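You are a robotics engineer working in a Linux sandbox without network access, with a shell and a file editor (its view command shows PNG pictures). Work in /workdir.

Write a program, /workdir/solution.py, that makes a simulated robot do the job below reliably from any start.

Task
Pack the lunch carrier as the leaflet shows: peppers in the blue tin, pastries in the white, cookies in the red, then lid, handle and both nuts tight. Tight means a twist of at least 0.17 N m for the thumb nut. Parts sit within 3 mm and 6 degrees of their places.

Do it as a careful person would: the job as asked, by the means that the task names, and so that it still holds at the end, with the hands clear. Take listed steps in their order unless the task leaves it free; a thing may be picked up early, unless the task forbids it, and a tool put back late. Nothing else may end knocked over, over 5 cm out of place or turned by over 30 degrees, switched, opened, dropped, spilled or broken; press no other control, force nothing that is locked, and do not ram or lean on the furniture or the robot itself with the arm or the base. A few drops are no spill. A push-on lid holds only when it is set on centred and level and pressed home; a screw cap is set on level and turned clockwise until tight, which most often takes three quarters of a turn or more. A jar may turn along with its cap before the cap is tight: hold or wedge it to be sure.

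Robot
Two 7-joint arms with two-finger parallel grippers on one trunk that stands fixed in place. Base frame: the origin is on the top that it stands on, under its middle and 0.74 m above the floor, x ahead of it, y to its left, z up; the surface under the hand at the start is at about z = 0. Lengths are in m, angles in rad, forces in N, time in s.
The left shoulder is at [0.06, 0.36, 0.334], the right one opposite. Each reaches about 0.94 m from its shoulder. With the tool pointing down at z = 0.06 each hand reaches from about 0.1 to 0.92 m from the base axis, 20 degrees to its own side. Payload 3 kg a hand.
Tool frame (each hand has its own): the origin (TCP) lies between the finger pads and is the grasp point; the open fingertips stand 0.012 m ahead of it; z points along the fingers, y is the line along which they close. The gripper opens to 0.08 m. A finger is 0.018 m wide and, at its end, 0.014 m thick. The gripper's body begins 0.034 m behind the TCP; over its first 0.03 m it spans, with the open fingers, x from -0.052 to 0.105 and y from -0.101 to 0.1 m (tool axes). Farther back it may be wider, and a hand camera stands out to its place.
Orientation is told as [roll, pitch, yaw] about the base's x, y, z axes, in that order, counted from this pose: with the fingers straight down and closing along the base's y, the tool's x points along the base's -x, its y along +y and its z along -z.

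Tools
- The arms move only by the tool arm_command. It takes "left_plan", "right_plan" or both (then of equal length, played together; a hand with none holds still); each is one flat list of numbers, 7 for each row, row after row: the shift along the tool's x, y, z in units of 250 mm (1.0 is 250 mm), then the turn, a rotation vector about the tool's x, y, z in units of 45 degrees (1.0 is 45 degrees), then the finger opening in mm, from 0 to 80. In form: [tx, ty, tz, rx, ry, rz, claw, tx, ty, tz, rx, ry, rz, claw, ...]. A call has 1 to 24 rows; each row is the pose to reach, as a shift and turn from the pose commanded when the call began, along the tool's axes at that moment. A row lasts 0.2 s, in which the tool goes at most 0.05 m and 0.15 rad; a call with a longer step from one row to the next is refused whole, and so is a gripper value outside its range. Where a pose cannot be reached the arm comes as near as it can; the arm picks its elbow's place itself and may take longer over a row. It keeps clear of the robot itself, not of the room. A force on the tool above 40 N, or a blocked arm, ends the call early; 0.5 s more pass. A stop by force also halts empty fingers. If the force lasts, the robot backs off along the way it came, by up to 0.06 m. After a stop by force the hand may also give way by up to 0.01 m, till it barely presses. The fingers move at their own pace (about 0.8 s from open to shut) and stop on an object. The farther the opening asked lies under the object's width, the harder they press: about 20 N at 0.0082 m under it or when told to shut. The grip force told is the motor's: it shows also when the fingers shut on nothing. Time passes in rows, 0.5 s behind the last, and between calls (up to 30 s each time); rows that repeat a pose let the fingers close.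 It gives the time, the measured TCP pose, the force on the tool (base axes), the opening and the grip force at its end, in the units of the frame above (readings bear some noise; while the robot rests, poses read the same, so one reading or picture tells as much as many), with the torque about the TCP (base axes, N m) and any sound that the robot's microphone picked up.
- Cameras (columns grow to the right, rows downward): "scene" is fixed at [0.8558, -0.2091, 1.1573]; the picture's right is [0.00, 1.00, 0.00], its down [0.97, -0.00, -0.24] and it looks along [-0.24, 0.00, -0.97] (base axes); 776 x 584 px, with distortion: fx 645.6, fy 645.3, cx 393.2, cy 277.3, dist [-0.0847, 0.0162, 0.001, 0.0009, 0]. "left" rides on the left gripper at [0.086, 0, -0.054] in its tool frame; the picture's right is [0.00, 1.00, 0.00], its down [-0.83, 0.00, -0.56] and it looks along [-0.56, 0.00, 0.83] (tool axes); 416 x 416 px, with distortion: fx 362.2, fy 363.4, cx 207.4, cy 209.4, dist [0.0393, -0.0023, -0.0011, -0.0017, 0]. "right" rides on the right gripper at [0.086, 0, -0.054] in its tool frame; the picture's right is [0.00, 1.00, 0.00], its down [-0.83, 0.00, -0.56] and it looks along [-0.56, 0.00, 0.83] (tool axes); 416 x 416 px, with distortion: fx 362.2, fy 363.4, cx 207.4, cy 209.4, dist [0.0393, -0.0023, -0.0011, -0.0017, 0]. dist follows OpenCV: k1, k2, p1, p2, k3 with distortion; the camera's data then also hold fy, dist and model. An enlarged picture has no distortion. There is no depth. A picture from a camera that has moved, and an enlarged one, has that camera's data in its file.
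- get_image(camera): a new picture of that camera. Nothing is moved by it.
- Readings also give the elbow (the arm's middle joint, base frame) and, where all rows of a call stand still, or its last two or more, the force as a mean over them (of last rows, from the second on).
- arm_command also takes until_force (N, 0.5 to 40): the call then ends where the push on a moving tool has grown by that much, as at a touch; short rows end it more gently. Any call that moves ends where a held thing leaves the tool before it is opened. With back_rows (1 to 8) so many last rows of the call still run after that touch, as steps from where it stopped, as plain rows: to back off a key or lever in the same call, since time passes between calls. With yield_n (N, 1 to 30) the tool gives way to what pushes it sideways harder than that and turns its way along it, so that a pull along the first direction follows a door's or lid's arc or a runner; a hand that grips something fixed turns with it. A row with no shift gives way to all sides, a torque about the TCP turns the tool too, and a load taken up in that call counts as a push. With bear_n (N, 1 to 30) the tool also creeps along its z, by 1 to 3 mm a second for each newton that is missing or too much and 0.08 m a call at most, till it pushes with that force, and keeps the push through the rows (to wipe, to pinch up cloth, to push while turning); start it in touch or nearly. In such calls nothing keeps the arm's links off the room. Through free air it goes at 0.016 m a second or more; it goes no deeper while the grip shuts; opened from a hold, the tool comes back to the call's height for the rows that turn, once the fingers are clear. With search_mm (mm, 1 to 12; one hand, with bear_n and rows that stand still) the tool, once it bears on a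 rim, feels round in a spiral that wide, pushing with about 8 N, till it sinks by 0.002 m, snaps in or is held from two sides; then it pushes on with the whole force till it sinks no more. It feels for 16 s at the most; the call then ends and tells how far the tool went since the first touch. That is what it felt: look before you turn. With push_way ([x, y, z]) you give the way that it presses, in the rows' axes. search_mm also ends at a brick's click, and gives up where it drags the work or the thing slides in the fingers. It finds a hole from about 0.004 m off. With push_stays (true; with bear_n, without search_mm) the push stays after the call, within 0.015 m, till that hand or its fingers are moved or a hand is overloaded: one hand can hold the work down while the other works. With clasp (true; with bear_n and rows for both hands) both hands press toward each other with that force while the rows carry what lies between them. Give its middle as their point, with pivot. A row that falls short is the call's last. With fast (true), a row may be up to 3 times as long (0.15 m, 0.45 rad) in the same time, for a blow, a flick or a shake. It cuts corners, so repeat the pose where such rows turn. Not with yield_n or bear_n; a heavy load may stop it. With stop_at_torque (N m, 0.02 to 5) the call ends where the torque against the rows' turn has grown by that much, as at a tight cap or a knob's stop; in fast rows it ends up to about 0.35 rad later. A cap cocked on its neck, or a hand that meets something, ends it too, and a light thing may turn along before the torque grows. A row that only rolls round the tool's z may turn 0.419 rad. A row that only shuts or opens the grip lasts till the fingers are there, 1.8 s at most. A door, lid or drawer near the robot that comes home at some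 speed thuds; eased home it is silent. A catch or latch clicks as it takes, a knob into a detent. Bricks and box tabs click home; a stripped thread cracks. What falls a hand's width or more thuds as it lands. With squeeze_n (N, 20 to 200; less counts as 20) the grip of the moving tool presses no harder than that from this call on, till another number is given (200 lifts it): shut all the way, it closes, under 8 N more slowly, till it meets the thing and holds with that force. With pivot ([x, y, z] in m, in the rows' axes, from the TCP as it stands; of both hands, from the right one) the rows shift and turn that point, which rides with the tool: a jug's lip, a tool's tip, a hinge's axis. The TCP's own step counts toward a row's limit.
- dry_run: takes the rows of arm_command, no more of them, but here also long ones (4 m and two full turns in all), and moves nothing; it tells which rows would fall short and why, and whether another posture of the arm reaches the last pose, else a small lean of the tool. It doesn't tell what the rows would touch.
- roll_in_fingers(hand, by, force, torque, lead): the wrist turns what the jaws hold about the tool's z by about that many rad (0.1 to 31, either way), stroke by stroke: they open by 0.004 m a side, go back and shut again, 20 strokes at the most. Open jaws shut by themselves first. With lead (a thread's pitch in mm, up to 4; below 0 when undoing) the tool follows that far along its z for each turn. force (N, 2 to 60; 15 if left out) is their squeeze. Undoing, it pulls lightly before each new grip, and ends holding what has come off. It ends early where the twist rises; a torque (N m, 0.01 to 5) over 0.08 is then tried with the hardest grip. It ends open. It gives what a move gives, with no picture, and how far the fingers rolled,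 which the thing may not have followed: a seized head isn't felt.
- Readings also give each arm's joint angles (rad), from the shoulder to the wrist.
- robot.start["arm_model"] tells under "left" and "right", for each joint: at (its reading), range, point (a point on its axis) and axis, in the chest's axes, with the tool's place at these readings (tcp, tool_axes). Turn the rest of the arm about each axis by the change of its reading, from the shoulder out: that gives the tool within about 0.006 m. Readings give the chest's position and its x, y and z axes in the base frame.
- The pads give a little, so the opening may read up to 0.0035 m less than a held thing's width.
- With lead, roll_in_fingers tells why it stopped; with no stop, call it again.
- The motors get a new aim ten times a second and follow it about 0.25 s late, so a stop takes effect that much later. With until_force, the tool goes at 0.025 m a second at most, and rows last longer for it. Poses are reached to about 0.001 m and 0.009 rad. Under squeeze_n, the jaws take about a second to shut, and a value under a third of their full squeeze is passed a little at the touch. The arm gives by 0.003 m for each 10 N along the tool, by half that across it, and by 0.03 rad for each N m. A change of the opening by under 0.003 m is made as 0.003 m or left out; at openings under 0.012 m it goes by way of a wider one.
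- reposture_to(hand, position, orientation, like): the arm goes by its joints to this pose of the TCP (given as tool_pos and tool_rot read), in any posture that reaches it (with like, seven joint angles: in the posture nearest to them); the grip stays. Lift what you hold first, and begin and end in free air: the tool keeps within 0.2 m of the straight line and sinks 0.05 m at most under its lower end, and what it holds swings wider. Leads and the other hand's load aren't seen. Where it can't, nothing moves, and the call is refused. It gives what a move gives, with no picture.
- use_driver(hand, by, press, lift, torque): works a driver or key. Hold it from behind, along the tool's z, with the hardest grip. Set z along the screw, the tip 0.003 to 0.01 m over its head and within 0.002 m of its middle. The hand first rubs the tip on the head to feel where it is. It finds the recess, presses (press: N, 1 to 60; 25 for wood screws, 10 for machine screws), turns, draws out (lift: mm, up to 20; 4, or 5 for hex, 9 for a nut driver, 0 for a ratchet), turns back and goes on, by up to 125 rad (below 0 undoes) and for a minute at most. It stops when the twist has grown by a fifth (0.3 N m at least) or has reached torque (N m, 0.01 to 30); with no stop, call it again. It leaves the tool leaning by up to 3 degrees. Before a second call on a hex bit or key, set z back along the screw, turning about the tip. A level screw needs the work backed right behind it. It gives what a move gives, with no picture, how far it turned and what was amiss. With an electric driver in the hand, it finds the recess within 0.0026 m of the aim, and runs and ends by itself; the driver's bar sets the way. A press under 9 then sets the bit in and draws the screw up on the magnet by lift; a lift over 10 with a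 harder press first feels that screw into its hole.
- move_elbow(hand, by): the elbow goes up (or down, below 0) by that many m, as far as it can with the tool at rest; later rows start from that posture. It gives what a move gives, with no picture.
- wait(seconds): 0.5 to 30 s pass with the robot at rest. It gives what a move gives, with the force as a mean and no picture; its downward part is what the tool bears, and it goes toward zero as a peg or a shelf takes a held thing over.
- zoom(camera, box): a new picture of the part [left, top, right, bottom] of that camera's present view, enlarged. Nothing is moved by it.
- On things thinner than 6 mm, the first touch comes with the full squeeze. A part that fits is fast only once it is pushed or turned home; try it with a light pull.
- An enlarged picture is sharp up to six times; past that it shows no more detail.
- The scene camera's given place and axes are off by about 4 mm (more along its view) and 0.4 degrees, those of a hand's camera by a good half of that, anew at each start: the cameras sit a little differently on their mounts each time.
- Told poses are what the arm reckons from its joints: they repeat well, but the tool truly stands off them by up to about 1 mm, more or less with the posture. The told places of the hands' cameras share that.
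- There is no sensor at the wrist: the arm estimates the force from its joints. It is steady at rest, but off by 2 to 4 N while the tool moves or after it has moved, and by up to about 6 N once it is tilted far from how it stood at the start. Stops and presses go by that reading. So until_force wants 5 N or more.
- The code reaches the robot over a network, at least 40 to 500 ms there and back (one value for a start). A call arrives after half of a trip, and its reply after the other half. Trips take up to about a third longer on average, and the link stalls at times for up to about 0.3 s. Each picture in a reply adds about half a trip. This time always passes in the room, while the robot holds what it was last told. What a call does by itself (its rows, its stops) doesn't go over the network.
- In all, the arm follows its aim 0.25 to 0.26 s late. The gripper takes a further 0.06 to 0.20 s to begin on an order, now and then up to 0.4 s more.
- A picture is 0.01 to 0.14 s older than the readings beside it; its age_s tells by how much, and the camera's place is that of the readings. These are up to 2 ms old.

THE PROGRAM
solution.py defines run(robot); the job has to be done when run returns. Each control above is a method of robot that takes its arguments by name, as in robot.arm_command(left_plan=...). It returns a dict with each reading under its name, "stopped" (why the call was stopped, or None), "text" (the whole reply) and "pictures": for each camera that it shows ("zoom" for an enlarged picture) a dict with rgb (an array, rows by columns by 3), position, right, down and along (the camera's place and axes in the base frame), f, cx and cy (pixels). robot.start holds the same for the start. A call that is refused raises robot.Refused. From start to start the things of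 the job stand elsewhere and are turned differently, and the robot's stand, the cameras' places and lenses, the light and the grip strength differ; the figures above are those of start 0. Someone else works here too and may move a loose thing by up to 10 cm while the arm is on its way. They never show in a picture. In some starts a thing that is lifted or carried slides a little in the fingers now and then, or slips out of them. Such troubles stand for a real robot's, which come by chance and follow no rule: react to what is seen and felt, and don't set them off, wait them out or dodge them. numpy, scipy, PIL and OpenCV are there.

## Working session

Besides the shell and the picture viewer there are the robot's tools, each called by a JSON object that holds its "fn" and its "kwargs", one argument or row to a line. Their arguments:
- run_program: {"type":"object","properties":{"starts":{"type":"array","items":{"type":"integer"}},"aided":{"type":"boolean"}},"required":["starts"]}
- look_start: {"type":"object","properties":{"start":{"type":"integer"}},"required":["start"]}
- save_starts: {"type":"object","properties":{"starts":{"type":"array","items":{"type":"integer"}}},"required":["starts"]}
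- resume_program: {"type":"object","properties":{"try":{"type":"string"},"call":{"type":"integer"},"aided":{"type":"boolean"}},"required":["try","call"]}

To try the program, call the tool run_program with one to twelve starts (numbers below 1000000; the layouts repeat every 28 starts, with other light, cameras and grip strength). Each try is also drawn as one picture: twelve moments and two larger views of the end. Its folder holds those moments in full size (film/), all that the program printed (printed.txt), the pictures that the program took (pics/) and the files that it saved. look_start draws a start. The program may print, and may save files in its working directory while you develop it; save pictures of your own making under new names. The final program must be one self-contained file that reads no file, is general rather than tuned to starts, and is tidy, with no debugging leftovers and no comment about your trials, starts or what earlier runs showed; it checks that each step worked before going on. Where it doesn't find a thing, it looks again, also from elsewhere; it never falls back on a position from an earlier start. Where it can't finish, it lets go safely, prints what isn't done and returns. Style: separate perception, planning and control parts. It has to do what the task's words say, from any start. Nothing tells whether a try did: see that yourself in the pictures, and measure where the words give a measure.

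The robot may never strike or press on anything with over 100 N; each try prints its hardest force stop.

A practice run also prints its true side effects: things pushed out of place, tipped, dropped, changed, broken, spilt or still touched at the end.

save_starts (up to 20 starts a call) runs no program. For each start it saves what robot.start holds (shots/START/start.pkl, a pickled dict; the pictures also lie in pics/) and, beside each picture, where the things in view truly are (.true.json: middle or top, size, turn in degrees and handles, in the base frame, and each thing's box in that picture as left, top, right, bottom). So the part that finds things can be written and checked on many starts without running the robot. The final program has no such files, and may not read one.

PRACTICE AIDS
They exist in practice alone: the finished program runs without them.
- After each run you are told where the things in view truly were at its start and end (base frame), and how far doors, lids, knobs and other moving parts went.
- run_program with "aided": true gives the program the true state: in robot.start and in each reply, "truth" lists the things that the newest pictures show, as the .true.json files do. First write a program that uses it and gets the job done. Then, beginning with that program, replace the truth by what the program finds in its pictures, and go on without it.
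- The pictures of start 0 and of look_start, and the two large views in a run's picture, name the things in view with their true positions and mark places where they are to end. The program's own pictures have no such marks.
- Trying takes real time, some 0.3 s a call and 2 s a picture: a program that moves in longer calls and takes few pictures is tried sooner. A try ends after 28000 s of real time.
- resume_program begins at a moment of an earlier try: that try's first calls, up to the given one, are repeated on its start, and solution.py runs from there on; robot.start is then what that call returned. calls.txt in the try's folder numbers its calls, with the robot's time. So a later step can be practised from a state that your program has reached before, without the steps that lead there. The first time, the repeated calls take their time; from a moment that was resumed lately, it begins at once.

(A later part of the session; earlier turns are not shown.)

View /tmp/a.jpg

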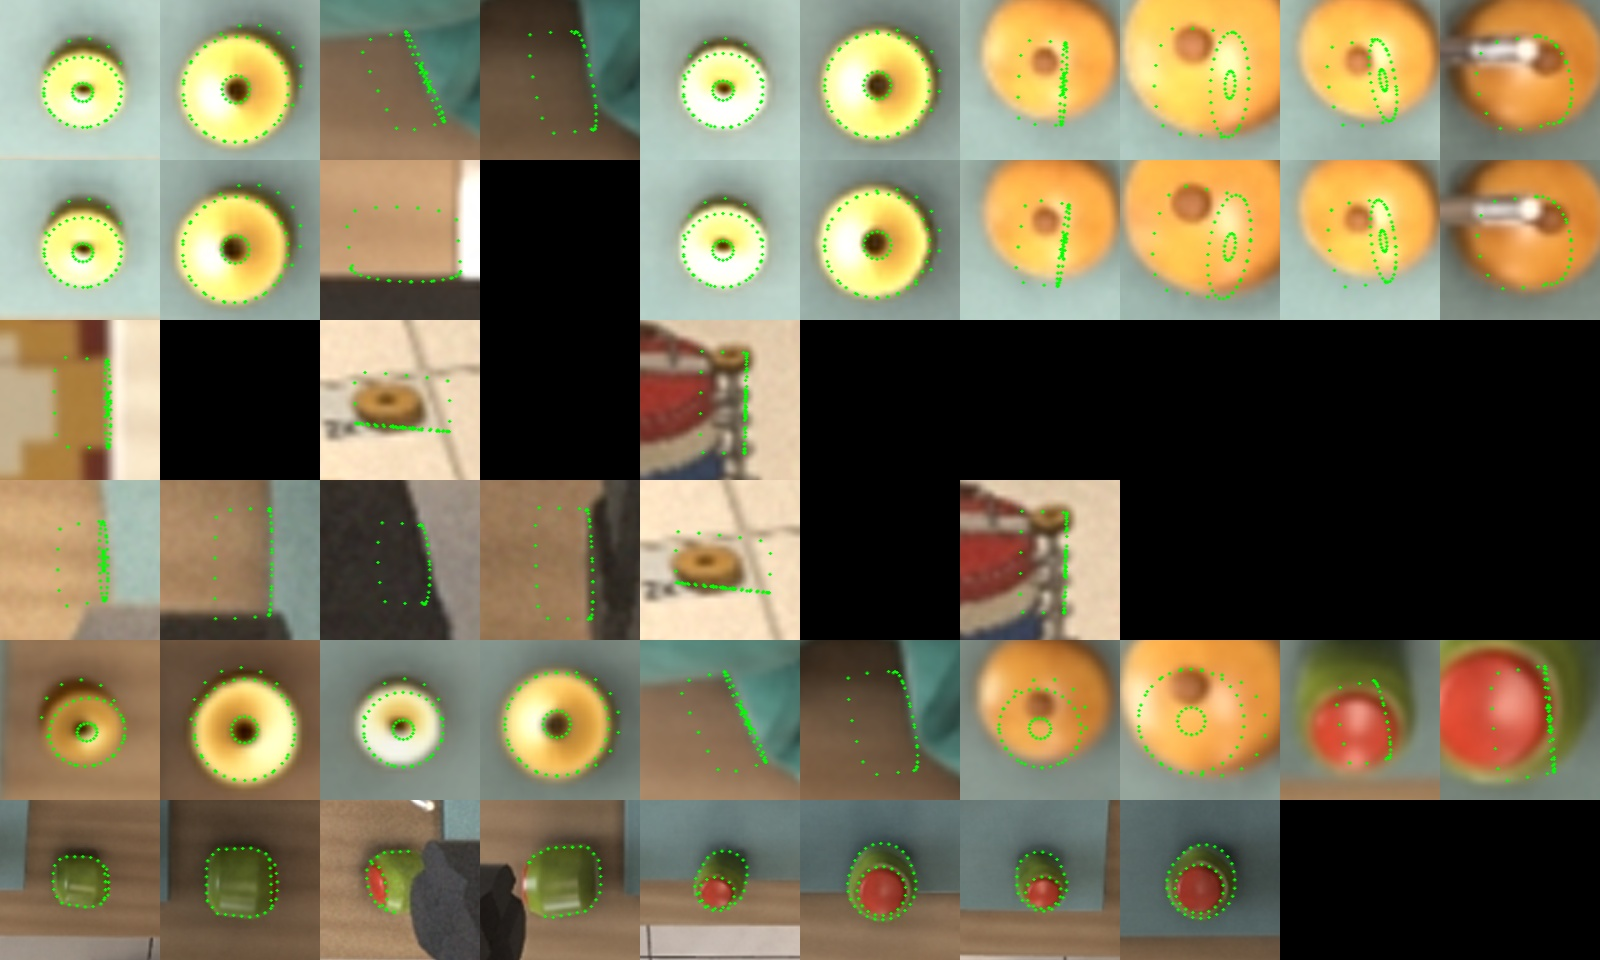

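```bash
cd /workdir && wc -l src/*.py && ls dev
```

```text
   435 src/a_geometry.py
   216 src/b_fit.py
   364 src/c_find.py
   407 src/d_plan.py
   454 src/e_control.py
   225 src/f_job.py
  2101 total
base.py
build.py
cmp.py
det.py
e1.py
e2.py
e3.py
e4.py
e5.py
ed.py
fk.py
lg.sh
lib.py
mock.py
mocks.sh
mont.py
shape.py
surv.py
survcache.py
t1.py
t10.py
t11.py
t12.py
t13.py
t2.py
t3.py
t4.py
t5.py
t6.py
t6b.py
t7.py
t8.py
t9.py
truth.py
wrap.py
x1.py
x2.py
x3.py
x4.py
x5.py
x6.py
x7.py
```

```bash
cd /workdir && cat src/c_find.py
```

```text
# ======================================================================================================
# Perception: finding the parts on the table
# ======================================================================================================

PAINTS = {  # ranges of hue, in degrees, and of saturation
    'blue': (195, 265, 0.2, 1), 'red': (-20, 17, 0.4, 1), 'green': (50, 110, 0.35, 1), 'baked': (17, 52, 0.48, 1),
    'brass': (26, 65, 0.33, 1), 'wood': (5, 40, 0.3, 1), 'paper': (-30, 70, 0, 0.33),
    'pale': (-90, 270, 0, 0.33), 'steel': (-90, 270, 0, 0.38),
}
PAINT_SHARE = {'green': 0.45}  # from above, little of a pepper's skin shows round its filling
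CELL = 2 * MM
REACH_LOW, REACH_HIGH = np.array([0.1, -0.85]), np.array([0.85, 0.65])  # the part of the table that is searched
OVERHEAD = View({'rgb': np.zeros((700, 700, 3), np.uint8), 'position': 5 * Z, 'right': Y, 'down': X, 'along': -Z,
                 'f': 5000, 'cx': 350, 'cy': 350})


def has_paint(colours, paint):
    low, high, dull, vivid = PAINTS[paint]
    hue, saturation, _ = cv2.split(cv2.cvtColor(colours.astype(np.float32) / 255, cv2.COLOR_RGB2HSV))
    return ((hue - low) % 360 <= high - low) & (dull <= saturation) & (saturation <= vivid)


def paint_match(body, views, scenery=()):
    """From 0 to 1, whether the body's main piece shows in its colour, and some of each smaller one does too."""
    blinds = blinds_of([body], -0.35 * MM) + blinds_of([other for other in scenery if other is not body])
    match = 1.0
    for number, solid in enumerate(body.shape.solids):
        if not solid.paint:
            continue
        points, hits = body.pose(solid.skin[::len(solid.skin) // 90 + 1]), []
        for view in views:
            if number:
                seen = points[view.sees(points)]
            else:
                inset = points + 0.07 * (body.pose(solid.middle) - points)
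                seen = inset[view.sees(inset + unit(view.camera.p - inset) * (0.1 * solid.radius + MM), blinds)]
            if len(seen):
                hits += list(has_paint(sample(view.rgb, view.project(seen)[None]), solid.paint)[0])
        share = np.mean(hits) if hits else 0.5
        match *= 0.65 + 0.35 * min(1, share / 0.08) if number else min(1, share / PAINT_SHARE.get(solid.paint, 0.7))
    return match


def edge_support(body, views, reach=3 * MM):
    """The share of the body's contour that has an edge near it."""
    strengths = [np.zeros(1)]
    for view in views:
        points, normals = contours(view, body)
        if len(points):
            span = max(2.0, reach * view.scale(body.centre))
            offsets, peaks = edge_peaks(view, view.project(points), normals, span)
            strengths.append((peaks * np.exp(-0.5 * (offsets / span) ** 2)).max(1))
    return np.concatenate(strengths).mean()


def lug_support(tin, views, scenery=()):
    """The share of the contour of a tin's lugs that lies on an edge. Only they tell how the tin is turned."""
    strengths = [np.zeros(10)]
    for view in views:
        points, normals = contours(view, tin, blinds_of(scenery))
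        on_lug = tin.shape.solids[0].distance(tin.pose.inverse()(points)) > 2 * MM
        if on_lug.any():
            span = max(1.2, 0.6 * MM * view.scale(tin.centre))
            offsets, peaks = edge_peaks(view, view.project(points[on_lug]), normals[on_lug], 2.5 * span)
            strengths.append((peaks * np.exp(-0.5 * (offsets / span) ** 2)).max(1))
    return np.concatenate(strengths).mean()


def shows(body, views, scenery=()):
    """Whether a fitted body is really there: by its edges, its colours and, if it is a tin, its lugs."""
    turned_right = body.kind not in TIN_HEIGHT or lug_support(body, views, scenery) > 0.25
    return turned_right and body.quality * paint_match(body, views, scenery) > PRESENT


class Chart:
    """What some views show in level planes, on one grid."""

    def __init__(self, views):
        self.views = views
        seen = np.vstack([view.on_plane(view.size * [(0, 0), (0, 1), (1, 0), (1, 1)], 0)[:, :2] for view in views])
        low, high = np.maximum(seen.min(0), REACH_LOW), np.minimum(seen.max(0), REACH_HIGH)
        self.grid = np.stack(np.mgrid[low[0]:high[0]:CELL, low[1]:high[1]:CELL], -1)
        self.layers = {}

    def layer(self, z):
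        """Each cell's edge, as its strength and twice the angle of its normal, and its colour in each view."""
        z = round(z / (4 * MM)) * 4 * MM
        if z not in self.layers:
            points = np.c_[self.grid.reshape(-1, 2), np.full(self.grid[..., 0].size, z)]
            edges, count, colours = 0j, 0.0, []
            for view in self.views:
                pixels = view.project(points).reshape(self.grid.shape)
                tones, free = sample(view.tones, pixels), sample(view.free_area, pixels) > 0
                slope = (cv2.Sobel(tones, -1, 0, 1) + 1j * cv2.Sobel(tones, -1, 1, 0)) / 4 / (tones[..., :1] + 50)
                square = (slope ** 2).sum(2)
                edges, count = edges + free * square / (np.abs(square) + 0.11 ** 2), count + free
                colours.append((sample(view.rgb, pixels), free))
            self.layers[z] = (edges / np.maximum(count, 1.3)).astype(np.complex64), colours
        return self.layers[z]

    def response(self, body):
        """How well the outline of a body that stands at the origin matches, for each shift of it."""
        points, normals = contours(OVERHEAD, body)
        height = np.median(points[:, 2])
        level = np.abs(points[:, 2] - height) < 18 * MM
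        phases = (normals[level, 1] + 1j * normals[level, 0]) ** 2
        weights = 1 / np.maximum((np.abs(phases[:, None] - phases) < 0.8).mean(1), 0.15)  # rare directions tell most
        cells = np.round(points[level, :2] / CELL).astype(int)
        half = np.abs(cells).max()
        kernel = np.zeros((2 * half + 1,) * 2, np.complex64)
        np.add.at(kernel, tuple((cells + half).T), phases * weights / weights.sum())
        edges = self.layer(height)[0]
        return sum(cv2.filter2D(part(edges), -1, part(kernel), borderType=cv2.BORDER_CONSTANT) for part in (np.real, np.imag))

    def painted(self, body):
        """The cells round which the body's main colour shows."""
        solid = body.shape.solids[0]
        colours = self.layer(np.median(contours(OVERHEAD, body)[0][:, 2]))[1]
        shown = np.any([has_paint(colour, solid.paint) & free for colour, free in colours], axis=0)
        return cv2.blur(shown.astype(np.float32), (int(1.5 * min(solid.radius, 0.06) / CELL),) * 2) > 0.12

    def spots(self, sketches, count, known=()):
        """The best places at which one of the sketches matches, each with the sketches' order of merit there."""
        responses = np.array([self.response(sketch) for sketch in sketches])
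        best = responses.max(0)
        peaks = np.argwhere((best == cv2.dilate(best, np.ones((15, 15)))) & (best > 0.1) & self.painted(sketches[0]))
        spots = [(np.r_[self.grid[peak], 0], np.argsort(-responses[(slice(None), *peak)]))
                 for peak in sorted(map(tuple, peaks), key=lambda peak: -best[peak])]
        middle = sketches[0].centre
        free = (spot for spot in spots if all(body.distance(middle + spot[0])[0] > 0 for body in known))
        return list(itertools.islice(free, count))


def rest_height(body, mats):
    """How far the body must rise to rest on the table and the mats."""
    points = np.vstack([body.skin, body.pose(circle(body.shape.foot, 0))])
    ground = np.zeros(len(points))
    for mat in mats:
        ground[mat.distance(np.c_[points[:, :2], np.full(len(points), MAT_TOP / 2 * MM)]) < 0] = MAT_TOP * MM
    return (ground - points[:, 2]).max()


def mat_edge(body, mats):
    """The direction of a mat's edge that the body may have tipped over; None if there is no such edge."""
    for mat in mats:
        local = mat.pose.inverse()(body.centre)
        beyond = np.abs(local[:2]) - mat.shape.solids[0].points.max(0)[:2]
        if 0 < beyond.max() < body.shape.radius:
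            return np.cross(Z, mat.pose.R[:, beyond.argmax()] * np.sign(local[beyond.argmax()]))
    return None


def at_rest(body, mats):
    """The body as it would lie at its place: upright things stand flat, or tip over a mat's edge."""
    def dropped(rotation):
        trial = body.at(Pose(body.centre - rotation @ body.shape.centre, rotation))
        return trial.at(trial.pose.raised(rest_height(trial, mats)))

    if body.fallen:
        level = unit(np.cross(Z, body.pose.R[:, 2]))
        return dropped(turn(level, FALLEN_TILT.get(body.kind, np.pi / 2) - body.pose.tilt) @ body.pose.R)
    upright, edge = shortest_turn(body.pose.R[:, 2], Z) @ body.pose.R, mat_edge(body, mats)
    leans = [np.eye(3)] if edge is None else [turn(edge, angle) for angle in np.arange(0, 40, 1.5) * DEG]
    return min((dropped(lean @ upright) for lean in leans), key=lambda trial: trial.centre[2])


def refit(body, views, mats, scenery=(), reach=6 * MM):
    """The body, fitted to the views as a thing that lies on the table or, with `mats` None, as high and as tilted
    as it is. Its quality covers edges and colours."""
    for span in (reach, 2.5 * MM):
        body = body.at(body.pose) if mats is None else at_rest(body, mats)
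        flat = body.pose.tilt < 0.5 * DEG and mat_edge(body, mats or ()) is None
        sway = 0.02 if flat else min(8, 3 * MM / body.shape.radius / DEG)
        fit([body], views, [belief((20, 20, 0.05 + sway / 6), (sway, sway, 20))], span, scenery)
    body.quality *= paint_match(body, views, scenery)
    return body


def attitudes(kind):
    """The ways in which a part may lie on the table."""
    def spun(first, last, step, tipped=np.eye(3)):
        return [turn(Z, yaw * DEG) @ tipped for yaw in np.arange(first, last, step)]

    if kind in FIXTURES:
        return spun(-14, 15, 2)
    if kind == 'pepper':
        return spun(0, 1, 1) + spun(0, 360, 30, turn(Y, FALLEN_TILT[kind]))
    if kind == 'nut':
        return spun(0, 1, 1) + spun(0, 180, 20, turn(Y, FALLEN_TILT[kind]))
    if kind == 'handle':
        return spun(0, 180, 5) + spun(0, 360, 5, turn(X, FALLEN_TILT[kind]))
    return spun(0, 180, 7.5) if kind == 'frame' else spun(0, 1, 1)


def seeing(views, body):
    return [view for view in views if view.sees(body.skin[::25]).mean() > (0.1 if body.kind in FIXTURES else 0.5)]


def likeness(body, views):
    return edge_support(body, views) * paint_match(body, views)


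def settle(guess, views, mats):
    """Fit a guess; then, with its middle known, try the other ways in which it may lie there."""
    body = refit(guess, views, mats)
    if body.kind in TIN_HEIGHT:
        rivals = [body.at(body.pose.spun(angle)) for angle in np.arange(0, 180, 2) * DEG]
        return refit(max(rivals, key=lambda rival: lug_support(rival, views)), views, mats, reach=2.5 * MM)
    rivals = [body.at(Pose(body.centre - rotation @ body.shape.centre, rotation)) for rotation in attitudes(body.kind)]
    rivals = sorted(rivals, key=lambda rival: -likeness(rival, views))[:3] if len(rivals) > 1 else []
    return max([body] + [refit(rival, views, mats) for rival in rivals], key=lambda body: body.quality)


def candidates(chart, kind, count, mats, known):
    """Fitted guesses of where things of a kind lie."""
    sketches = [Body(kind, Pose(-rotation @ SHAPES[kind].centre, rotation)) for rotation in attitudes(kind)]
    raised = MAT_TOP / 2 * MM if mats else 0
    sketches = [sketch.at(sketch.pose.raised(rest_height(sketch, []) + raised)) for sketch in sketches]
    oblong = kind in (*FIXTURES, 'handle')  # these match at many places along any straight edge
    shortlist = []
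    for shift, order in chart.spots(sketches, 40 if oblong else 3 * count + 3, known):
        guesses = [sketches[k].at(sketches[k].pose.shifted(shift)) for k in order[:2 if oblong else None]]
        views = seeing(chart.views, guesses[0])
        if views and paint_match(guesses[0], views) > 0.25:
            for guess in guesses:
                guess.quality = likeness(guess, views)
            shortlist.append((sorted(guesses, key=lambda guess: -guess.quality), views))
    shortlist.sort(key=lambda entry: -entry[0][0].quality)
    return [max((refit(guess, views, mats) for guess in guesses), key=lambda body: body.quality) if oblong
            else settle(guesses[0], views, mats) for guesses, views in shortlist[:count + 3]]


def overlap(a, b):
    return min(a.distance(b.centre)[0], b.distance(a.centre)[0]) < 0 or np.linalg.norm(a.centre - b.centre) < 20 * MM


def find(views, wanted, mats=(), known=(), phantoms=()):
    """Bodies for the wanted kinds, each given with its count. Where guesses compete, the better one wins."""
    chart, found = Chart(views), []
    guesses = [(body, count) for kind, count in wanted.items() if count
               for body in candidates(chart, kind, count, mats, known)]
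    for body, count in sorted(guesses, key=lambda guess: -guess[0].quality):
        rivals = (*known, *found, *(other for other in phantoms if other.kind == body.kind))
        free = not any(overlap(body, other) for other in rivals)
        if free and body.quality > PRESENT and sum(other.kind == body.kind for other in found) < count:
            found.append(body)
    return found


def find_leaflet(views, mats):
    """The leaflet, or None. Its foot is a straight edge that no mat accounts for; slid along that, its ends are found."""
    def merit(guess):
        clear = all(mat.distance(guess.skin).min() > 8 * MM for mat in mats)
        return clear and likeness(guess, views)

    sketches = [Body('leaflet', Pose(R=rotation)) for rotation in attitudes('leaflet')]
    guesses = [Body('leaflet', sketches[order[0]].pose.shifted(shift)) for shift, order in Chart(views).spots(sketches, 80)]
    if not any(map(merit, guesses)):
        return None
    foot = refit(max(guesses, key=merit), views, ())
    slid = [foot.at(foot.pose @ Pose(Y * shift)) for shift in np.arange(-0.3, 0.3, 4 * MM)]
    found = refit(max(slid, key=merit), views, ())
    return found if found.quality > PRESENT else None


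def find_again(views, part, whole):
    """The pose of a part of the carrier, wherever the whole of it has been moved to; None if it is not seen."""
    sketches = [Pose(Z * part.pose.p[2], rotation) for rotation in attitudes(part.kind)]
    guesses = []
    for shift, _ in Chart(views).spots([part.at(sketches[0])], 5):
        placed = [whole.at(sketch.shifted(shift)) for sketch in sketches]
        showing = seeing(views, part.at(placed[0].pose))
        if showing and paint_match(part.at(placed[0].pose), showing) > 0.25:
            guess = max(placed, key=lambda body: edge_support(body, showing))
            for reach in (6 * MM, 2.5 * MM):
                fit([guess], showing, [RESTING], reach)
            guesses.append((guess.quality * paint_match(part.at(guess.pose), showing), guess.pose))
    quality, pose = max(guesses, key=lambda entry: entry[0], default=(0, None))
    return pose if quality > PRESENT else None


def find_lodged(views, kind, place, carrier):
    """A part that has come to rest on the carrier, in or near a place, at any slant; None if there is none."""
    shape, chance = SHAPES[kind], np.random.default_rng(0)
    guesses = [Body(kind, place)]
    for spread in np.repeat((0.1, 0.3, 1.0), (60, 200, 600 if shape.radius < 0.04 else 0)):
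        rotation = turn(chance.normal(size=3) * spread * (1.0 if shape.radius < 0.04 else 0.5)) @ place.R
        shift = chance.normal(size=3) * spread * (0.025, 0.025, 0.015)
        guesses.append(Body(kind, Pose(place(shape.centre) + (*shift[:2], abs(shift[2])) - rotation @ shape.centre, rotation)))
    packed = [body for body in carrier if body.kind == kind]
    scored = [(edge_support(guess, views) * paint_match(guess, views, carrier), guess) for guess in guesses
              if not any(overlap(guess, body) for body in packed)]
    shortlist = guesses[:1] + [guess for _, guess in sorted(scored, key=lambda entry: -entry[0])[:8]]
    for guess in shortlist:
        for reach in (6 * MM, 2.5 * MM):
            fit([guess], views, [LOOSE], reach, carrier)
        guess.quality *= paint_match(guess, views, carrier)
    found = [guess for guess in shortlist if guess.quality > CERTAIN and guess.centre[2] > place(shape.centre)[2] - 5 * MM
             and not any(overlap(guess, body) for body in packed)]
    return max(found, key=lambda guess: guess.quality, default=None)


class Table:
    """What is known of the things on the table. The carrier is its frame, followed by what has been packed."""

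    def __init__(self):
        self.fixtures, self.loose, self.carrier = [], [], []
        self.phantoms = []  # parts that were thought to be seen, but weren't there at a closer look

    @property
    def mats(self):
        return [body for body in self.fixtures if body.kind in MATS]

    @property
    def frame(self):
        return self.carrier[0]

    @property
    def top(self):
        """The topmost tin of the carrier, or its bare frame."""
        return [body for body in self.carrier if body is self.frame or body.kind in TIN_HEIGHT][-1]

    def bodies(self, but=None):
        return [body for body in self.fixtures + self.loose + self.carrier if body is not but]

    def whole(self, part, but=None):
        """The carrier without its food, as one body with the pose of one of its parts."""
        return united(part, *(body for body in self.carrier if body.kind not in FOODS and body not in (part, but)))

    def lodges(self, body):
        """Whether a loose part rests on the carrier and not on the table."""
        return np.linalg.norm((body.centre - self.frame.centre)[:2]) < TIN_OUTSIDE * MM or body.centre[2] > 70 * MM

    def follow(self, part, pose):
        """Slide and turn the carrier on the table, so that one of its parts comes to the pose."""
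        rotation = turn(Z, wrap(pose.yaw - part.pose.yaw, np.pi))
        change = Pose((pose.p - rotation @ part.pose.p) * (1, 1, 0), rotation)
        for body in self.carrier:
            body.pose = change @ body.pose

    def locate_fixtures(self, views):
        """Find the mats and the leaflet, unless they are known. Returns whether all of them are."""
        if len(self.fixtures) < len(FIXTURES):
            self.fixtures = find(views, dict.fromkeys(MATS, 1))
            self.fixtures += filter(None, [find_leaflet(views, self.mats)])
        return len(self.fixtures) == len(FIXTURES)

    def locate_carrier(self, views):
        """Find the carrier. Returns whether it was found."""
        top = self.top if self.carrier else Body('frame', Pose())
        pose = find_again(views, top, self.whole(top))
        if pose and self.carrier:
            self.follow(top, pose)
        elif pose:
            self.carrier = [top.at(pose.levelled(0))]
        return bool(pose)

    def locate_parts(self, views):
        """Find the parts that lie on the table. Returns whether all parts are accounted for."""
        lodged = [body for body in self.loose if self.lodges(body)]
        wanted = {kind: count - sum(body.kind == kind for body in self.carrier + lodged) for kind, count in PARTS.items()}
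        self.loose = lodged + find(views, wanted, self.mats, self.carrier + lodged, self.phantoms)
        return len(self.loose) - len(lodged) == sum(wanted.values())
```

```bash
cd /workdir && cat src/a_geometry.py
```

```text
"""Pack the lunch carrier in the order that its leaflet shows.

The file has five parts: geometry (poses and the shapes of the parts and of the hand), perception
(pictures to poses), planning (poses to grips), control (grips to arm commands) and the job itself.
Lengths are in metres and angles in radians; the tables of shapes are written in millimetres.
"""
import itertools
from dataclasses import dataclass, replace
from functools import cached_property, lru_cache, partial

import cv2
import numpy as np
from scipy.linalg import block_diag
from scipy.spatial import ConvexHull
from scipy.spatial.transform import Rotation

# ======================================================================================================
# Geometry
# ======================================================================================================

MM = 0.001
DEG = np.pi / 180
X, Y, Z = np.eye(3)
DOWN = np.diag([-1.0, 1.0, -1.0])  # the tool's axes with the fingers straight down


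def turn(axis, angle=1.0):
    return Rotation.from_rotvec(np.asarray(axis, float) * angle).as_matrix()


def turn_vector(rotation):
    return Rotation.from_matrix(rotation).as_rotvec()


def unit(vector):
    return vector / np.maximum(np.linalg.norm(vector, axis=-1, keepdims=True), 1e-12)


def wrap(angle, period=2 * np.pi):
    return (angle + period / 2) % period - period / 2


def bearing(vector):
    return float(np.arctan2(vector[1], vector[0]))


def angle_between(a, b):
    return float(np.arccos(np.clip(unit(a) @ unit(b), -1, 1)))


def angle_about(axis, a, b):
    """The angle from direction a to direction b, both across the axis."""
    return float(np.arctan2(axis @ np.cross(a, b), a @ b))


def shortest_turn(a, b):
    """The rotation that takes direction a to direction b."""
    axis = np.cross(a, b)
    return turn(unit(axis) if np.linalg.norm(axis) > 1e-9 else X, angle_between(a, b))


class Pose:
    """A rigid placement: position p and rotation R."""

    def __init__(self, p=(0.0, 0.0, 0.0), R=None):
        self.p = np.array(p, float)
        self.R = np.eye(3) if R is None else np.array(R, float)

    def __matmul__(self, other):
        return Pose(self.p + self.R @ other.p, self.R @ other.R)

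    def __call__(self, points):
        return np.asarray(points) @ self.R.T + self.p

    def inverse(self):
        return Pose(-self.R.T @ self.p, self.R.T)

    def shifted(self, shift):
        return Pose(self.p + shift, self.R)

    def raised(self, height):
        return self.shifted(Z * height)

    def turned(self, rotation):
        return Pose(self.p, rotation @ self.R)

    def spun(self, angle):
        """Turned about its own z."""
        return Pose(self.p, self.R @ turn(Z, angle))

    def toward(self, other, share):
        swing = turn_vector(self.R.T @ other.R)
        return Pose(self.p + share * (other.p - self.p), self.R @ turn(swing, share))

    def gap(self, other):
        """Distance and angle to another pose."""
        return np.linalg.norm(other.p - self.p), np.linalg.norm(turn_vector(self.R.T @ other.R))

    def levelled(self, z):
        """Standing flat at a height."""
        return Pose((*self.p[:2], z), turn(Z, self.yaw))

    @property
    def yaw(self):
        return float(np.arctan2(self.R[1, 0] - self.R[0, 1], self.R[0, 0] + self.R[1, 1]))

    @property
    def tilt(self):
        return angle_between(self.R[:, 2], Z)


def circle(radius, z, x=0.0, count=48):
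    a = np.linspace(0, 2 * np.pi, count, endpoint=False)
    return np.c_[x + radius * np.cos(a), radius * np.sin(a), np.full(count, float(z))] * MM


class Solid:
    """A convex piece. With a floor it is a cup, open at its top: what lies inside is seen through the opening."""

    def __init__(self, points, coarse=None, floor=None, drawn=True, paint=None):
        self.points, self.coarse = points, points if coarse is None else coarse
        self.planes = np.unique(ConvexHull(self.coarse).equations.round(5), axis=0)
        self.middle = (self.points.min(0) + self.points.max(0)) / 2
        self.radius = np.linalg.norm(self.points - self.middle, axis=1).max()
        self.floor, self.drawn, self.paint = floor, drawn, paint

    def moved(self, pose):
        floor = None if self.floor is None else self.floor + pose.p[2] / MM
        return Solid(pose(self.points), pose(self.coarse), floor, self.drawn, self.paint)

    def distance(self, points):
        """A lower bound of each point's distance from the piece; negative inside."""
        return (points @ self.planes[:, :3].T + self.planes[:, 3]).max(1)

    @cached_property
    def skin(self):
        """Points all over the surface; of a cup, round the inside of its rim too and not over its opening."""
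        spacing = 4 * MM if self.radius < 0.15 else 12 * MM
        spans = [np.linspace(a, b, int((b - a) / spacing) + 2) for a, b in zip(self.points.min(0), self.points.max(0))]
        grid = np.stack(np.meshgrid(*spans), -1).reshape(-1, 3)
        heights = grid @ self.planes[:, :3].T + self.planes[:, 3]
        depth = heights.max(1, keepdims=True)
        points = (grid - depth * self.planes[heights.argmax(1), :3])[np.abs(depth[:, 0]) < spacing / 2]
        points = np.vstack([points, self.points[::1 + len(self.points) // 100]])
        if self.floor is not None:
            rim = circle(TIN_INSIDE, self.points[:, 2].max() / MM, count=120)
            points = np.vstack([points[np.hypot(points[:, 0], points[:, 1]) > TIN_INSIDE * MM], rim])
        return points

    def hides(self, points, eye, margin):
        """Which points are hidden from the eye by the piece, grown by the margin."""
        rays = unit(eye - points)
        near = np.linalg.norm(np.cross(self.middle - points, rays), axis=1) < self.radius + abs(margin)
        hidden = np.zeros(len(points), bool)
        if near.any():
            height = points[near] @ self.planes[:, :3].T + self.planes[:, 3] - margin
            rate = rays[near] @ self.planes[:, :3].T
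            reach = -height / np.where(np.abs(rate) < 1e-9, 1e-9, rate)
            enter = np.where(rate < -1e-9, reach, 0.0).max(1)
            exits = np.where(rate >= -1e-9, reach, np.inf)
            leave = np.minimum(exits.min(1), np.linalg.norm(eye - points[near], axis=1))
            through = enter < leave
            if self.floor is not None:
                by_the_top = self.planes[exits.argmin(1), 2] > 0.99
                rim = points[near] + rays[near] * leave[:, None]
                in_opening = np.hypot(rim[:, 0], rim[:, 1]) < TIN_INSIDE * MM
                through &= ~(by_the_top & in_opening & (np.hypot(points[near, 0], points[near, 1]) < TIN_OUTSIDE * MM))
            hidden[near] = through
        return hidden


def lathe(profile, x=0.0, **options):
    """A convex solid of revolution from (radius, z) pairs."""
    facets = 32 if max(r for r, _ in profile) > 40 else 16
    return Solid(np.vstack([circle(r, z, x, 64) for r, z in profile]),
                 np.vstack([circle(r, z, x, facets) for r, z in profile]), **options)


def corners(xs, ys, zs):
    return np.array(list(itertools.product(xs, ys, zs)), float) * MM


def ring(radius, z, x=0.0):
    """A round edge as points and their tangents."""
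    points = circle(radius, z, x, int(np.clip(radius * 2.5, 16, 72)))
    return points, unit(np.roll(points, -1, 0) - np.roll(points, 1, 0))


def line(start, end, count):
    start, end = np.array(start) * MM, np.array(end) * MM
    shares = (np.arange(count)[:, None] + 0.5) / count
    return start + shares * (end - start), np.tile(unit(end - start), (count, 1))


@dataclass
class Shape:
    """What a part looks like: convex pieces, whose outlines show, and sharp edges."""
    solids: list
    edges: list
    centre: np.ndarray
    radius: float
    round: bool = True
    foot: float = 0.0  # the radius, in millimetres, of a base that is not drawn

    @cached_property
    def skin(self):
        return np.vstack([solid.skin for solid in self.solids])


ROD_X, ROD_TOP = 70.0, 165.0
TIN_OUTSIDE, TIN_INSIDE, TIN_FOOT, TIN_FLOOR, DIVIDER_TOP = 57.0, 54.6, 6.0, 6.0, 15.0
TIN_HEIGHT = {'blue tin': 56.0, 'white tin': 44.0, 'red tin': 36.0}
LUG_TOP, LUG_BOTTOM = 10.0, 16.0  # below the tin's rim
MAT_TOP = 8.0
SIDES = (-1, 1)


def tin_shape(height, crossed, paint):
    solids = [lathe([(TIN_OUTSIDE, TIN_FOOT), (TIN_OUTSIDE, height - 0.2)], floor=TIN_FLOOR, paint=paint),
              Solid(corners((-1.4, 1.4), (-53, 53), (TIN_FLOOR, DIVIDER_TOP)), drawn=False)]
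    if crossed:
        solids.append(Solid(corners((-53, 53), (-1.4, 1.4), (TIN_FLOOR, DIVIDER_TOP)), drawn=False))
    edges = [ring(TIN_OUTSIDE, height - 0.2)]
    for side in SIDES:
        solids.append(lathe([(9, height - LUG_BOTTOM), (9, height - LUG_TOP)], side * ROD_X))
        edges += [ring(radius, height - LUG_TOP, side * ROD_X) for radius in (3.8, 8.8)]
    return Shape(solids, edges, np.array([0, 0, height - 10]) * MM, 80 * MM, round=False, foot=53)


def frame_shape():
    solids = [lathe([(57, 0), (57, 9.3)], floor=4.3, paint='pale')]
    for side in SIDES:
        solids.append(Solid(corners((side * 56, side * 79.5), (-8.75, 8.75), (0, 4))))
        solids.append(lathe([(3, 8), (3, ROD_TOP - 1.5), (2, ROD_TOP)], side * ROD_X))
    return Shape(solids, [ring(57, 9.3)], np.array([0, 0, 75]) * MM, 115 * MM, round=False)


def lid_shape():
    solids = [lathe([(57, 6.3), (57, 8.3), (40, 12.4), (12, 14.3)], paint='red'),
              lathe([(13, 17.3), (13, 25.8), (12.6, 26.3)], paint='steel')]
    return Shape(solids, [ring(12.8, 26.2)], np.array([0, 0, 12]) * MM, 58 * MM, foot=53)


def handle_shape():
    grip = np.vstack([circle(r, x, count=16) for r, x in ((6, -25.7), (7.75, -13), (7.75, 13), (6, 25.7))])
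    solids = [Solid(corners((-63.5, 63.5), (-10, 10), (0, 3.8)), paint='steel'),
              Solid(grip @ turn(Y, np.pi / 2).T + Z * 36.2 * MM, paint='wood')]
    edges = []
    for side in SIDES:
        solids.append(lathe([(9, 0), (9, 3.8)], side * ROD_X))
        solids.append(lathe([(2, 4), (2, 32)], side * 34))
        edges.append(ring(3.7, 3.8, side * ROD_X))
    return Shape(solids, edges, np.array([0, 0, 14]) * MM, 80 * MM, round=False)


def round_shape(profiles, paints, edges=()):
    solids = [lathe(profile, paint=paint) for profile, paint in zip(profiles, paints)]
    top = max(z for profile in profiles for _, z in profile)
    radius = max(np.hypot(r, z - top / 2) for profile in profiles for r, z in profile)
    return Shape(solids, [ring(r, z) for r, z in edges], Z * top / 2 * MM, radius * MM)


def mat_shape(depth, width):
    solid = Solid(corners((-depth / 2, depth / 2), (-width / 2, width / 2), (0, MAT_TOP)), paint='pale')
    return Shape([solid], [], solid.middle, solid.radius, round=False)


def leaflet_shape():
    """A sheet that leans back on its stand, with the origin at the middle of its foot."""
    stand = Solid(np.vstack([corners((0, -200), (-211, 211), (0,)), corners((-150,), (-211, 211), (260,))]),
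                  drawn=False, paint='paper')
    edges = [line((0, -211, 0), (0, 211, 0), 50)] + [line((0, 211 * side, 0), (-86, 211 * side, 150), 25) for side in SIDES]
    return Shape([stand], edges, np.array([-25, 0, 20]) * MM, stand.radius, round=False)


SHAPES = {
    'frame': frame_shape(),
    'lid': lid_shape(),
    'handle': handle_shape(),
    'blue tin': tin_shape(TIN_HEIGHT['blue tin'], True, 'blue'),
    'white tin': tin_shape(TIN_HEIGHT['white tin'], False, 'pale'),
    'red tin': tin_shape(TIN_HEIGHT['red tin'], True, 'red'),
    'pepper': round_shape([[(11, 0), (18.2, 6), (19.6, 27), (15.75, 37)], [(13.6, 37), (12, 40), (4, 41.4)]],
                          ['green', 'red']),
    'pastry': round_shape([[(20.7, 0), (22.8, 2), (24.4, 6), (24.5, 17.5), (23.3, 19.8), (18, 21.2)]], ['baked']),
    'cookie': round_shape([[(14, 0), (17.8, 2.2), (19.85, 4.3), (19.85, 10.7), (16, 16), (6, 19.3)], [(4.5, 19), (4, 21), (1, 22)]],
                          ['baked', None]),
    'nut': round_shape([[(12.3, 0), (12.3, 12)]], ['brass'], [(12.2, 12), (3.2, 12)]),
    'food mat': mat_shape(300, 330),
    'tin mat': mat_shape(300, 370),
    'leaflet': leaflet_shape(),
}
MATS = ('food mat', 'tin mat')
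FIXTURES = (*MATS, 'leaflet')
FOODS = ('pepper', 'pastry', 'cookie')
FALLEN_TILT = {'pepper': 86 * DEG, 'nut': 90 * DEG, 'handle': 94 * DEG}  # how the parts that can fall over come to lie
PARTS = {'blue tin': 1, 'pepper': 4, 'white tin': 1, 'pastry': 2, 'red tin': 1, 'cookie': 4, 'lid': 1, 'handle': 1, 'nut': 2}


@dataclass(eq=False)
class Body:
    """A part at a pose."""
    kind: str
    pose: Pose
    quality: float = 0.0
    shape: Shape = None

    def __post_init__(self):
        self.shape = self.shape or SHAPES[self.kind]

    @property
    def centre(self):
        return self.pose(self.shape.centre)

    @property
    def skin(self):
        return self.pose(self.shape.skin)

    @property
    def fallen(self):
        return self.pose.tilt > 50 * DEG

    def distance(self, points):
        local = self.pose.inverse()(np.atleast_2d(points))
        return np.min([solid.distance(local) for solid in self.shape.solids], axis=0)

    def at(self, pose):
        return Body(self.kind, pose, self.quality, self.shape)


def united(first, *others):
    """Bodies that stand on one another, as one body with the pose of the first."""
    pieces = [(body.shape, first.pose.inverse() @ body.pose) for body in (first, *others)]
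    solids = [solid.moved(pose) for shape, pose in pieces for solid in shape.solids]
    edges = [(pose(points), tangents @ pose.R.T) for shape, pose in pieces for points, tangents in shape.edges]
    return Body(first.kind, first.pose, shape=replace(first.shape, solids=solids, edges=edges))


# The hand in its tool frame: z along the fingers, y along their travel.
FINGER_TIP = 12 * MM
CAMERA_AT = np.array([86, 0, -54]) * MM
CAMERA_TILT = np.arctan2(0.563, 0.8264)
CAMERA = Pose(CAMERA_AT, turn(Y, -CAMERA_TILT) @ turn(Z, np.pi / 2))  # columns: right, down, along
FINGER = [Solid(corners((-9, 9), (0, 14.5), (12, -6))),
          Solid(np.vstack([corners((-9.5, 9.5), (4, 15.5), (-5,)), corners((-10.5, 10.5), (8, 22), (-16,)),
                           corners((-10.5, 10.5), (10, 27.5), (-26, -34))]))]
CAMERA_HOUSING = Solid(CAMERA(corners((-14, 14), (-14, 14), (-27, -1))))
HAND = [
    Solid(np.vstack([corners((-19, 19), (-102, 102), (-34,)), corners((-21, 21), (-102, 102), (-106,)),
                     corners((-32, 32), (-18, 18), (-92, -106))])),
    Solid(corners((-53, -28), (-17, 17), (-41, -78))),
    Solid(np.vstack([corners((28,), (-6, 6), (-85, -98)), corners((90,), (-6, 6), (-60, -73))])),
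    lathe([(45, -106), (45, -165), (52, -190), (52, -290)]),
    Solid(corners((-26, 26), (-102, 102), (-106, -148))),
    CAMERA_HOUSING,
]


def hand_pieces(tool, opening):
    """The hand's convex pieces, each with its pose."""
    places = [tool @ Pose(side * opening / 2 * Y, np.diag([side, side, 1.0])) for side in SIDES]
    return list(itertools.product(FINGER, places)) + [(piece, tool) for piece in HAND]


@lru_cache(maxsize=32)
def hand_skin(opening):
    """Points all over the hand, in its tool frame."""
    return np.vstack([pose(piece.skin) for piece, pose in hand_pieces(Pose(), opening)])


UPPER_ARM, FOREARM, ELBOW_OFFSET = 316 * MM, 384 * MM, 82.5 * MM  # the elbow stands off the axes of both links
WRIST_BACK, WRIST_OFFSET = 207 * MM, 88 * MM  # the forearm's end: behind the TCP, and off the tool's axis
JOINT_RANGES = np.array([  # the parts that are used: the elbow and the wrist are never stretched out straight
    (-2.83, 1.35), (-1.69, 1.69), (-2.83, 2.83), (0.85, 3.0), (-1.9, 1.9), (0.08, 3.09), (-3.6, 2.03)])
JOINT_EASE = np.array([0.3, 0.3, 0.3, 0.2, 0.3, 0.3, 0.3])  # how far from its ends a joint is at ease
EASY_REACH = 0.69  # from the shoulder to the forearm's end
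WRIST_MIDDLE = JOINT_RANGES[6].mean()
LINK_BALL = np.vstack([circle(55 * np.sin(a), -55 * np.cos(a), count=24) for a in np.linspace(0.1, np.pi / 2, 6)])


def corner(side, other, opposite):
    """A triangle's angle between two of its sides."""
    return np.arccos(np.clip((side ** 2 + other ** 2 - opposite ** 2) / (2 * side * other), -1, 1))


class Posture:
    """An arm with its tool at a pose and its elbow up. The left arm (sign 1) is the mirror image of the right one."""

    def __init__(self, shoulder, sign, tool):
        axis, back = tool.R[:, 2], tool(-Z * WRIST_BACK)
        upper, lower = np.hypot([UPPER_ARM, FOREARM], ELBOW_OFFSET)
        offset, forearm = np.zeros(3), unit(back - shoulder)
        for share in (1, 1, 0.7, 0.7, 0.7, 0.7):
            offset = unit(offset + share * (unit(forearm - forearm @ axis * axis) - offset))
            span = back - WRIST_OFFSET * offset - shoulder
            length, ahead = np.linalg.norm(span), unit(span * (1, 1, 0))
            slope = np.arcsin(span[2] / length)
            rise = slope + corner(length, upper, lower) + np.arctan(ELBOW_OFFSET / UPPER_ARM)
            fall = slope - corner(length, lower, upper) - np.arctan(ELBOW_OFFSET / FOREARM)
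            forearm = np.cos(fall) * ahead + np.sin(fall) * Z
        self.tool, self.shoulder, self.wrist, self.forearm = tool, shoulder, shoulder + span, forearm
        self.upper_arm = np.cos(rise) * ahead + np.sin(rise) * Z
        self.elbow = shoulder + UPPER_ARM * self.upper_arm + ELBOW_OFFSET * (np.sin(rise) * ahead - np.cos(rise) * Z)
        self.elbow_axis, self.wrist_axis = np.array([-ahead[1], ahead[0], 0]), np.cross(offset, axis)
        self.lag = WRIST_OFFSET * (offset - unit(ahead - ahead @ axis * axis)) * (forearm @ axis > np.cos(0.4))
        twist = sign * angle_about(forearm, self.wrist_axis, self.elbow_axis)
        roll = sign * angle_about(axis, -tool.R[:, 0], offset)
        self.joints = np.array([-sign * bearing(ahead), np.pi / 2 - rise, 0, rise - fall, twist,
                                np.arctan2(forearm @ offset, forearm @ axis), WRIST_MIDDLE + wrap(roll - WRIST_MIDDLE)])

    @property
    def skin(self):
        """Points on the underside of the links.

        The more the hand leans, the lower they may hang. A nearly straight wrist may also stay on the shoulder's side.
        """
        middles = [self.shoulder + np.outer(np.linspace(0.3, 1, 5) * UPPER_ARM, self.upper_arm),
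                   self.elbow + np.outer((-55 * MM, 0, 55 * MM), self.elbow_axis),
                   self.wrist - np.outer(np.linspace(0.1, 1, 7) * FOREARM, self.forearm),
                   self.wrist + np.outer((-32 * MM, 32 * MM), self.wrist_axis),
                   self.wrist + self.lag + np.outer((-32 * MM, 32 * MM), self.elbow_axis)]
        return (np.vstack(middles)[:, None] + LINK_BALL).reshape(-1, 3) - Z * 30 * MM * np.hypot(*self.tool.R[:2, 2])

    @property
    def eased(self):
        """The tool's pose, drawn toward the shoulder if the arm has to stretch for it."""
        span = self.wrist - self.shoulder
        return self.tool.shifted(-unit(span * (1, 1, 0)) * max(0.0, np.linalg.norm(span) - EASY_REACH))

    @property
    def strain(self):
        """A charge, comparable to seconds, for joints near their ends and for reaching in front of the other shoulder."""
        slack = np.minimum(self.joints - JOINT_RANGES[:, 0], JOINT_RANGES[:, 1] - self.joints)
        across = max(0.0, -np.sign(self.shoulder[1]) * self.tool.p[1] - 0.27)
        return np.inf if slack.min() < 0 else 30 * np.maximum(0, JOINT_EASE - slack).sum() + 250 * across
```

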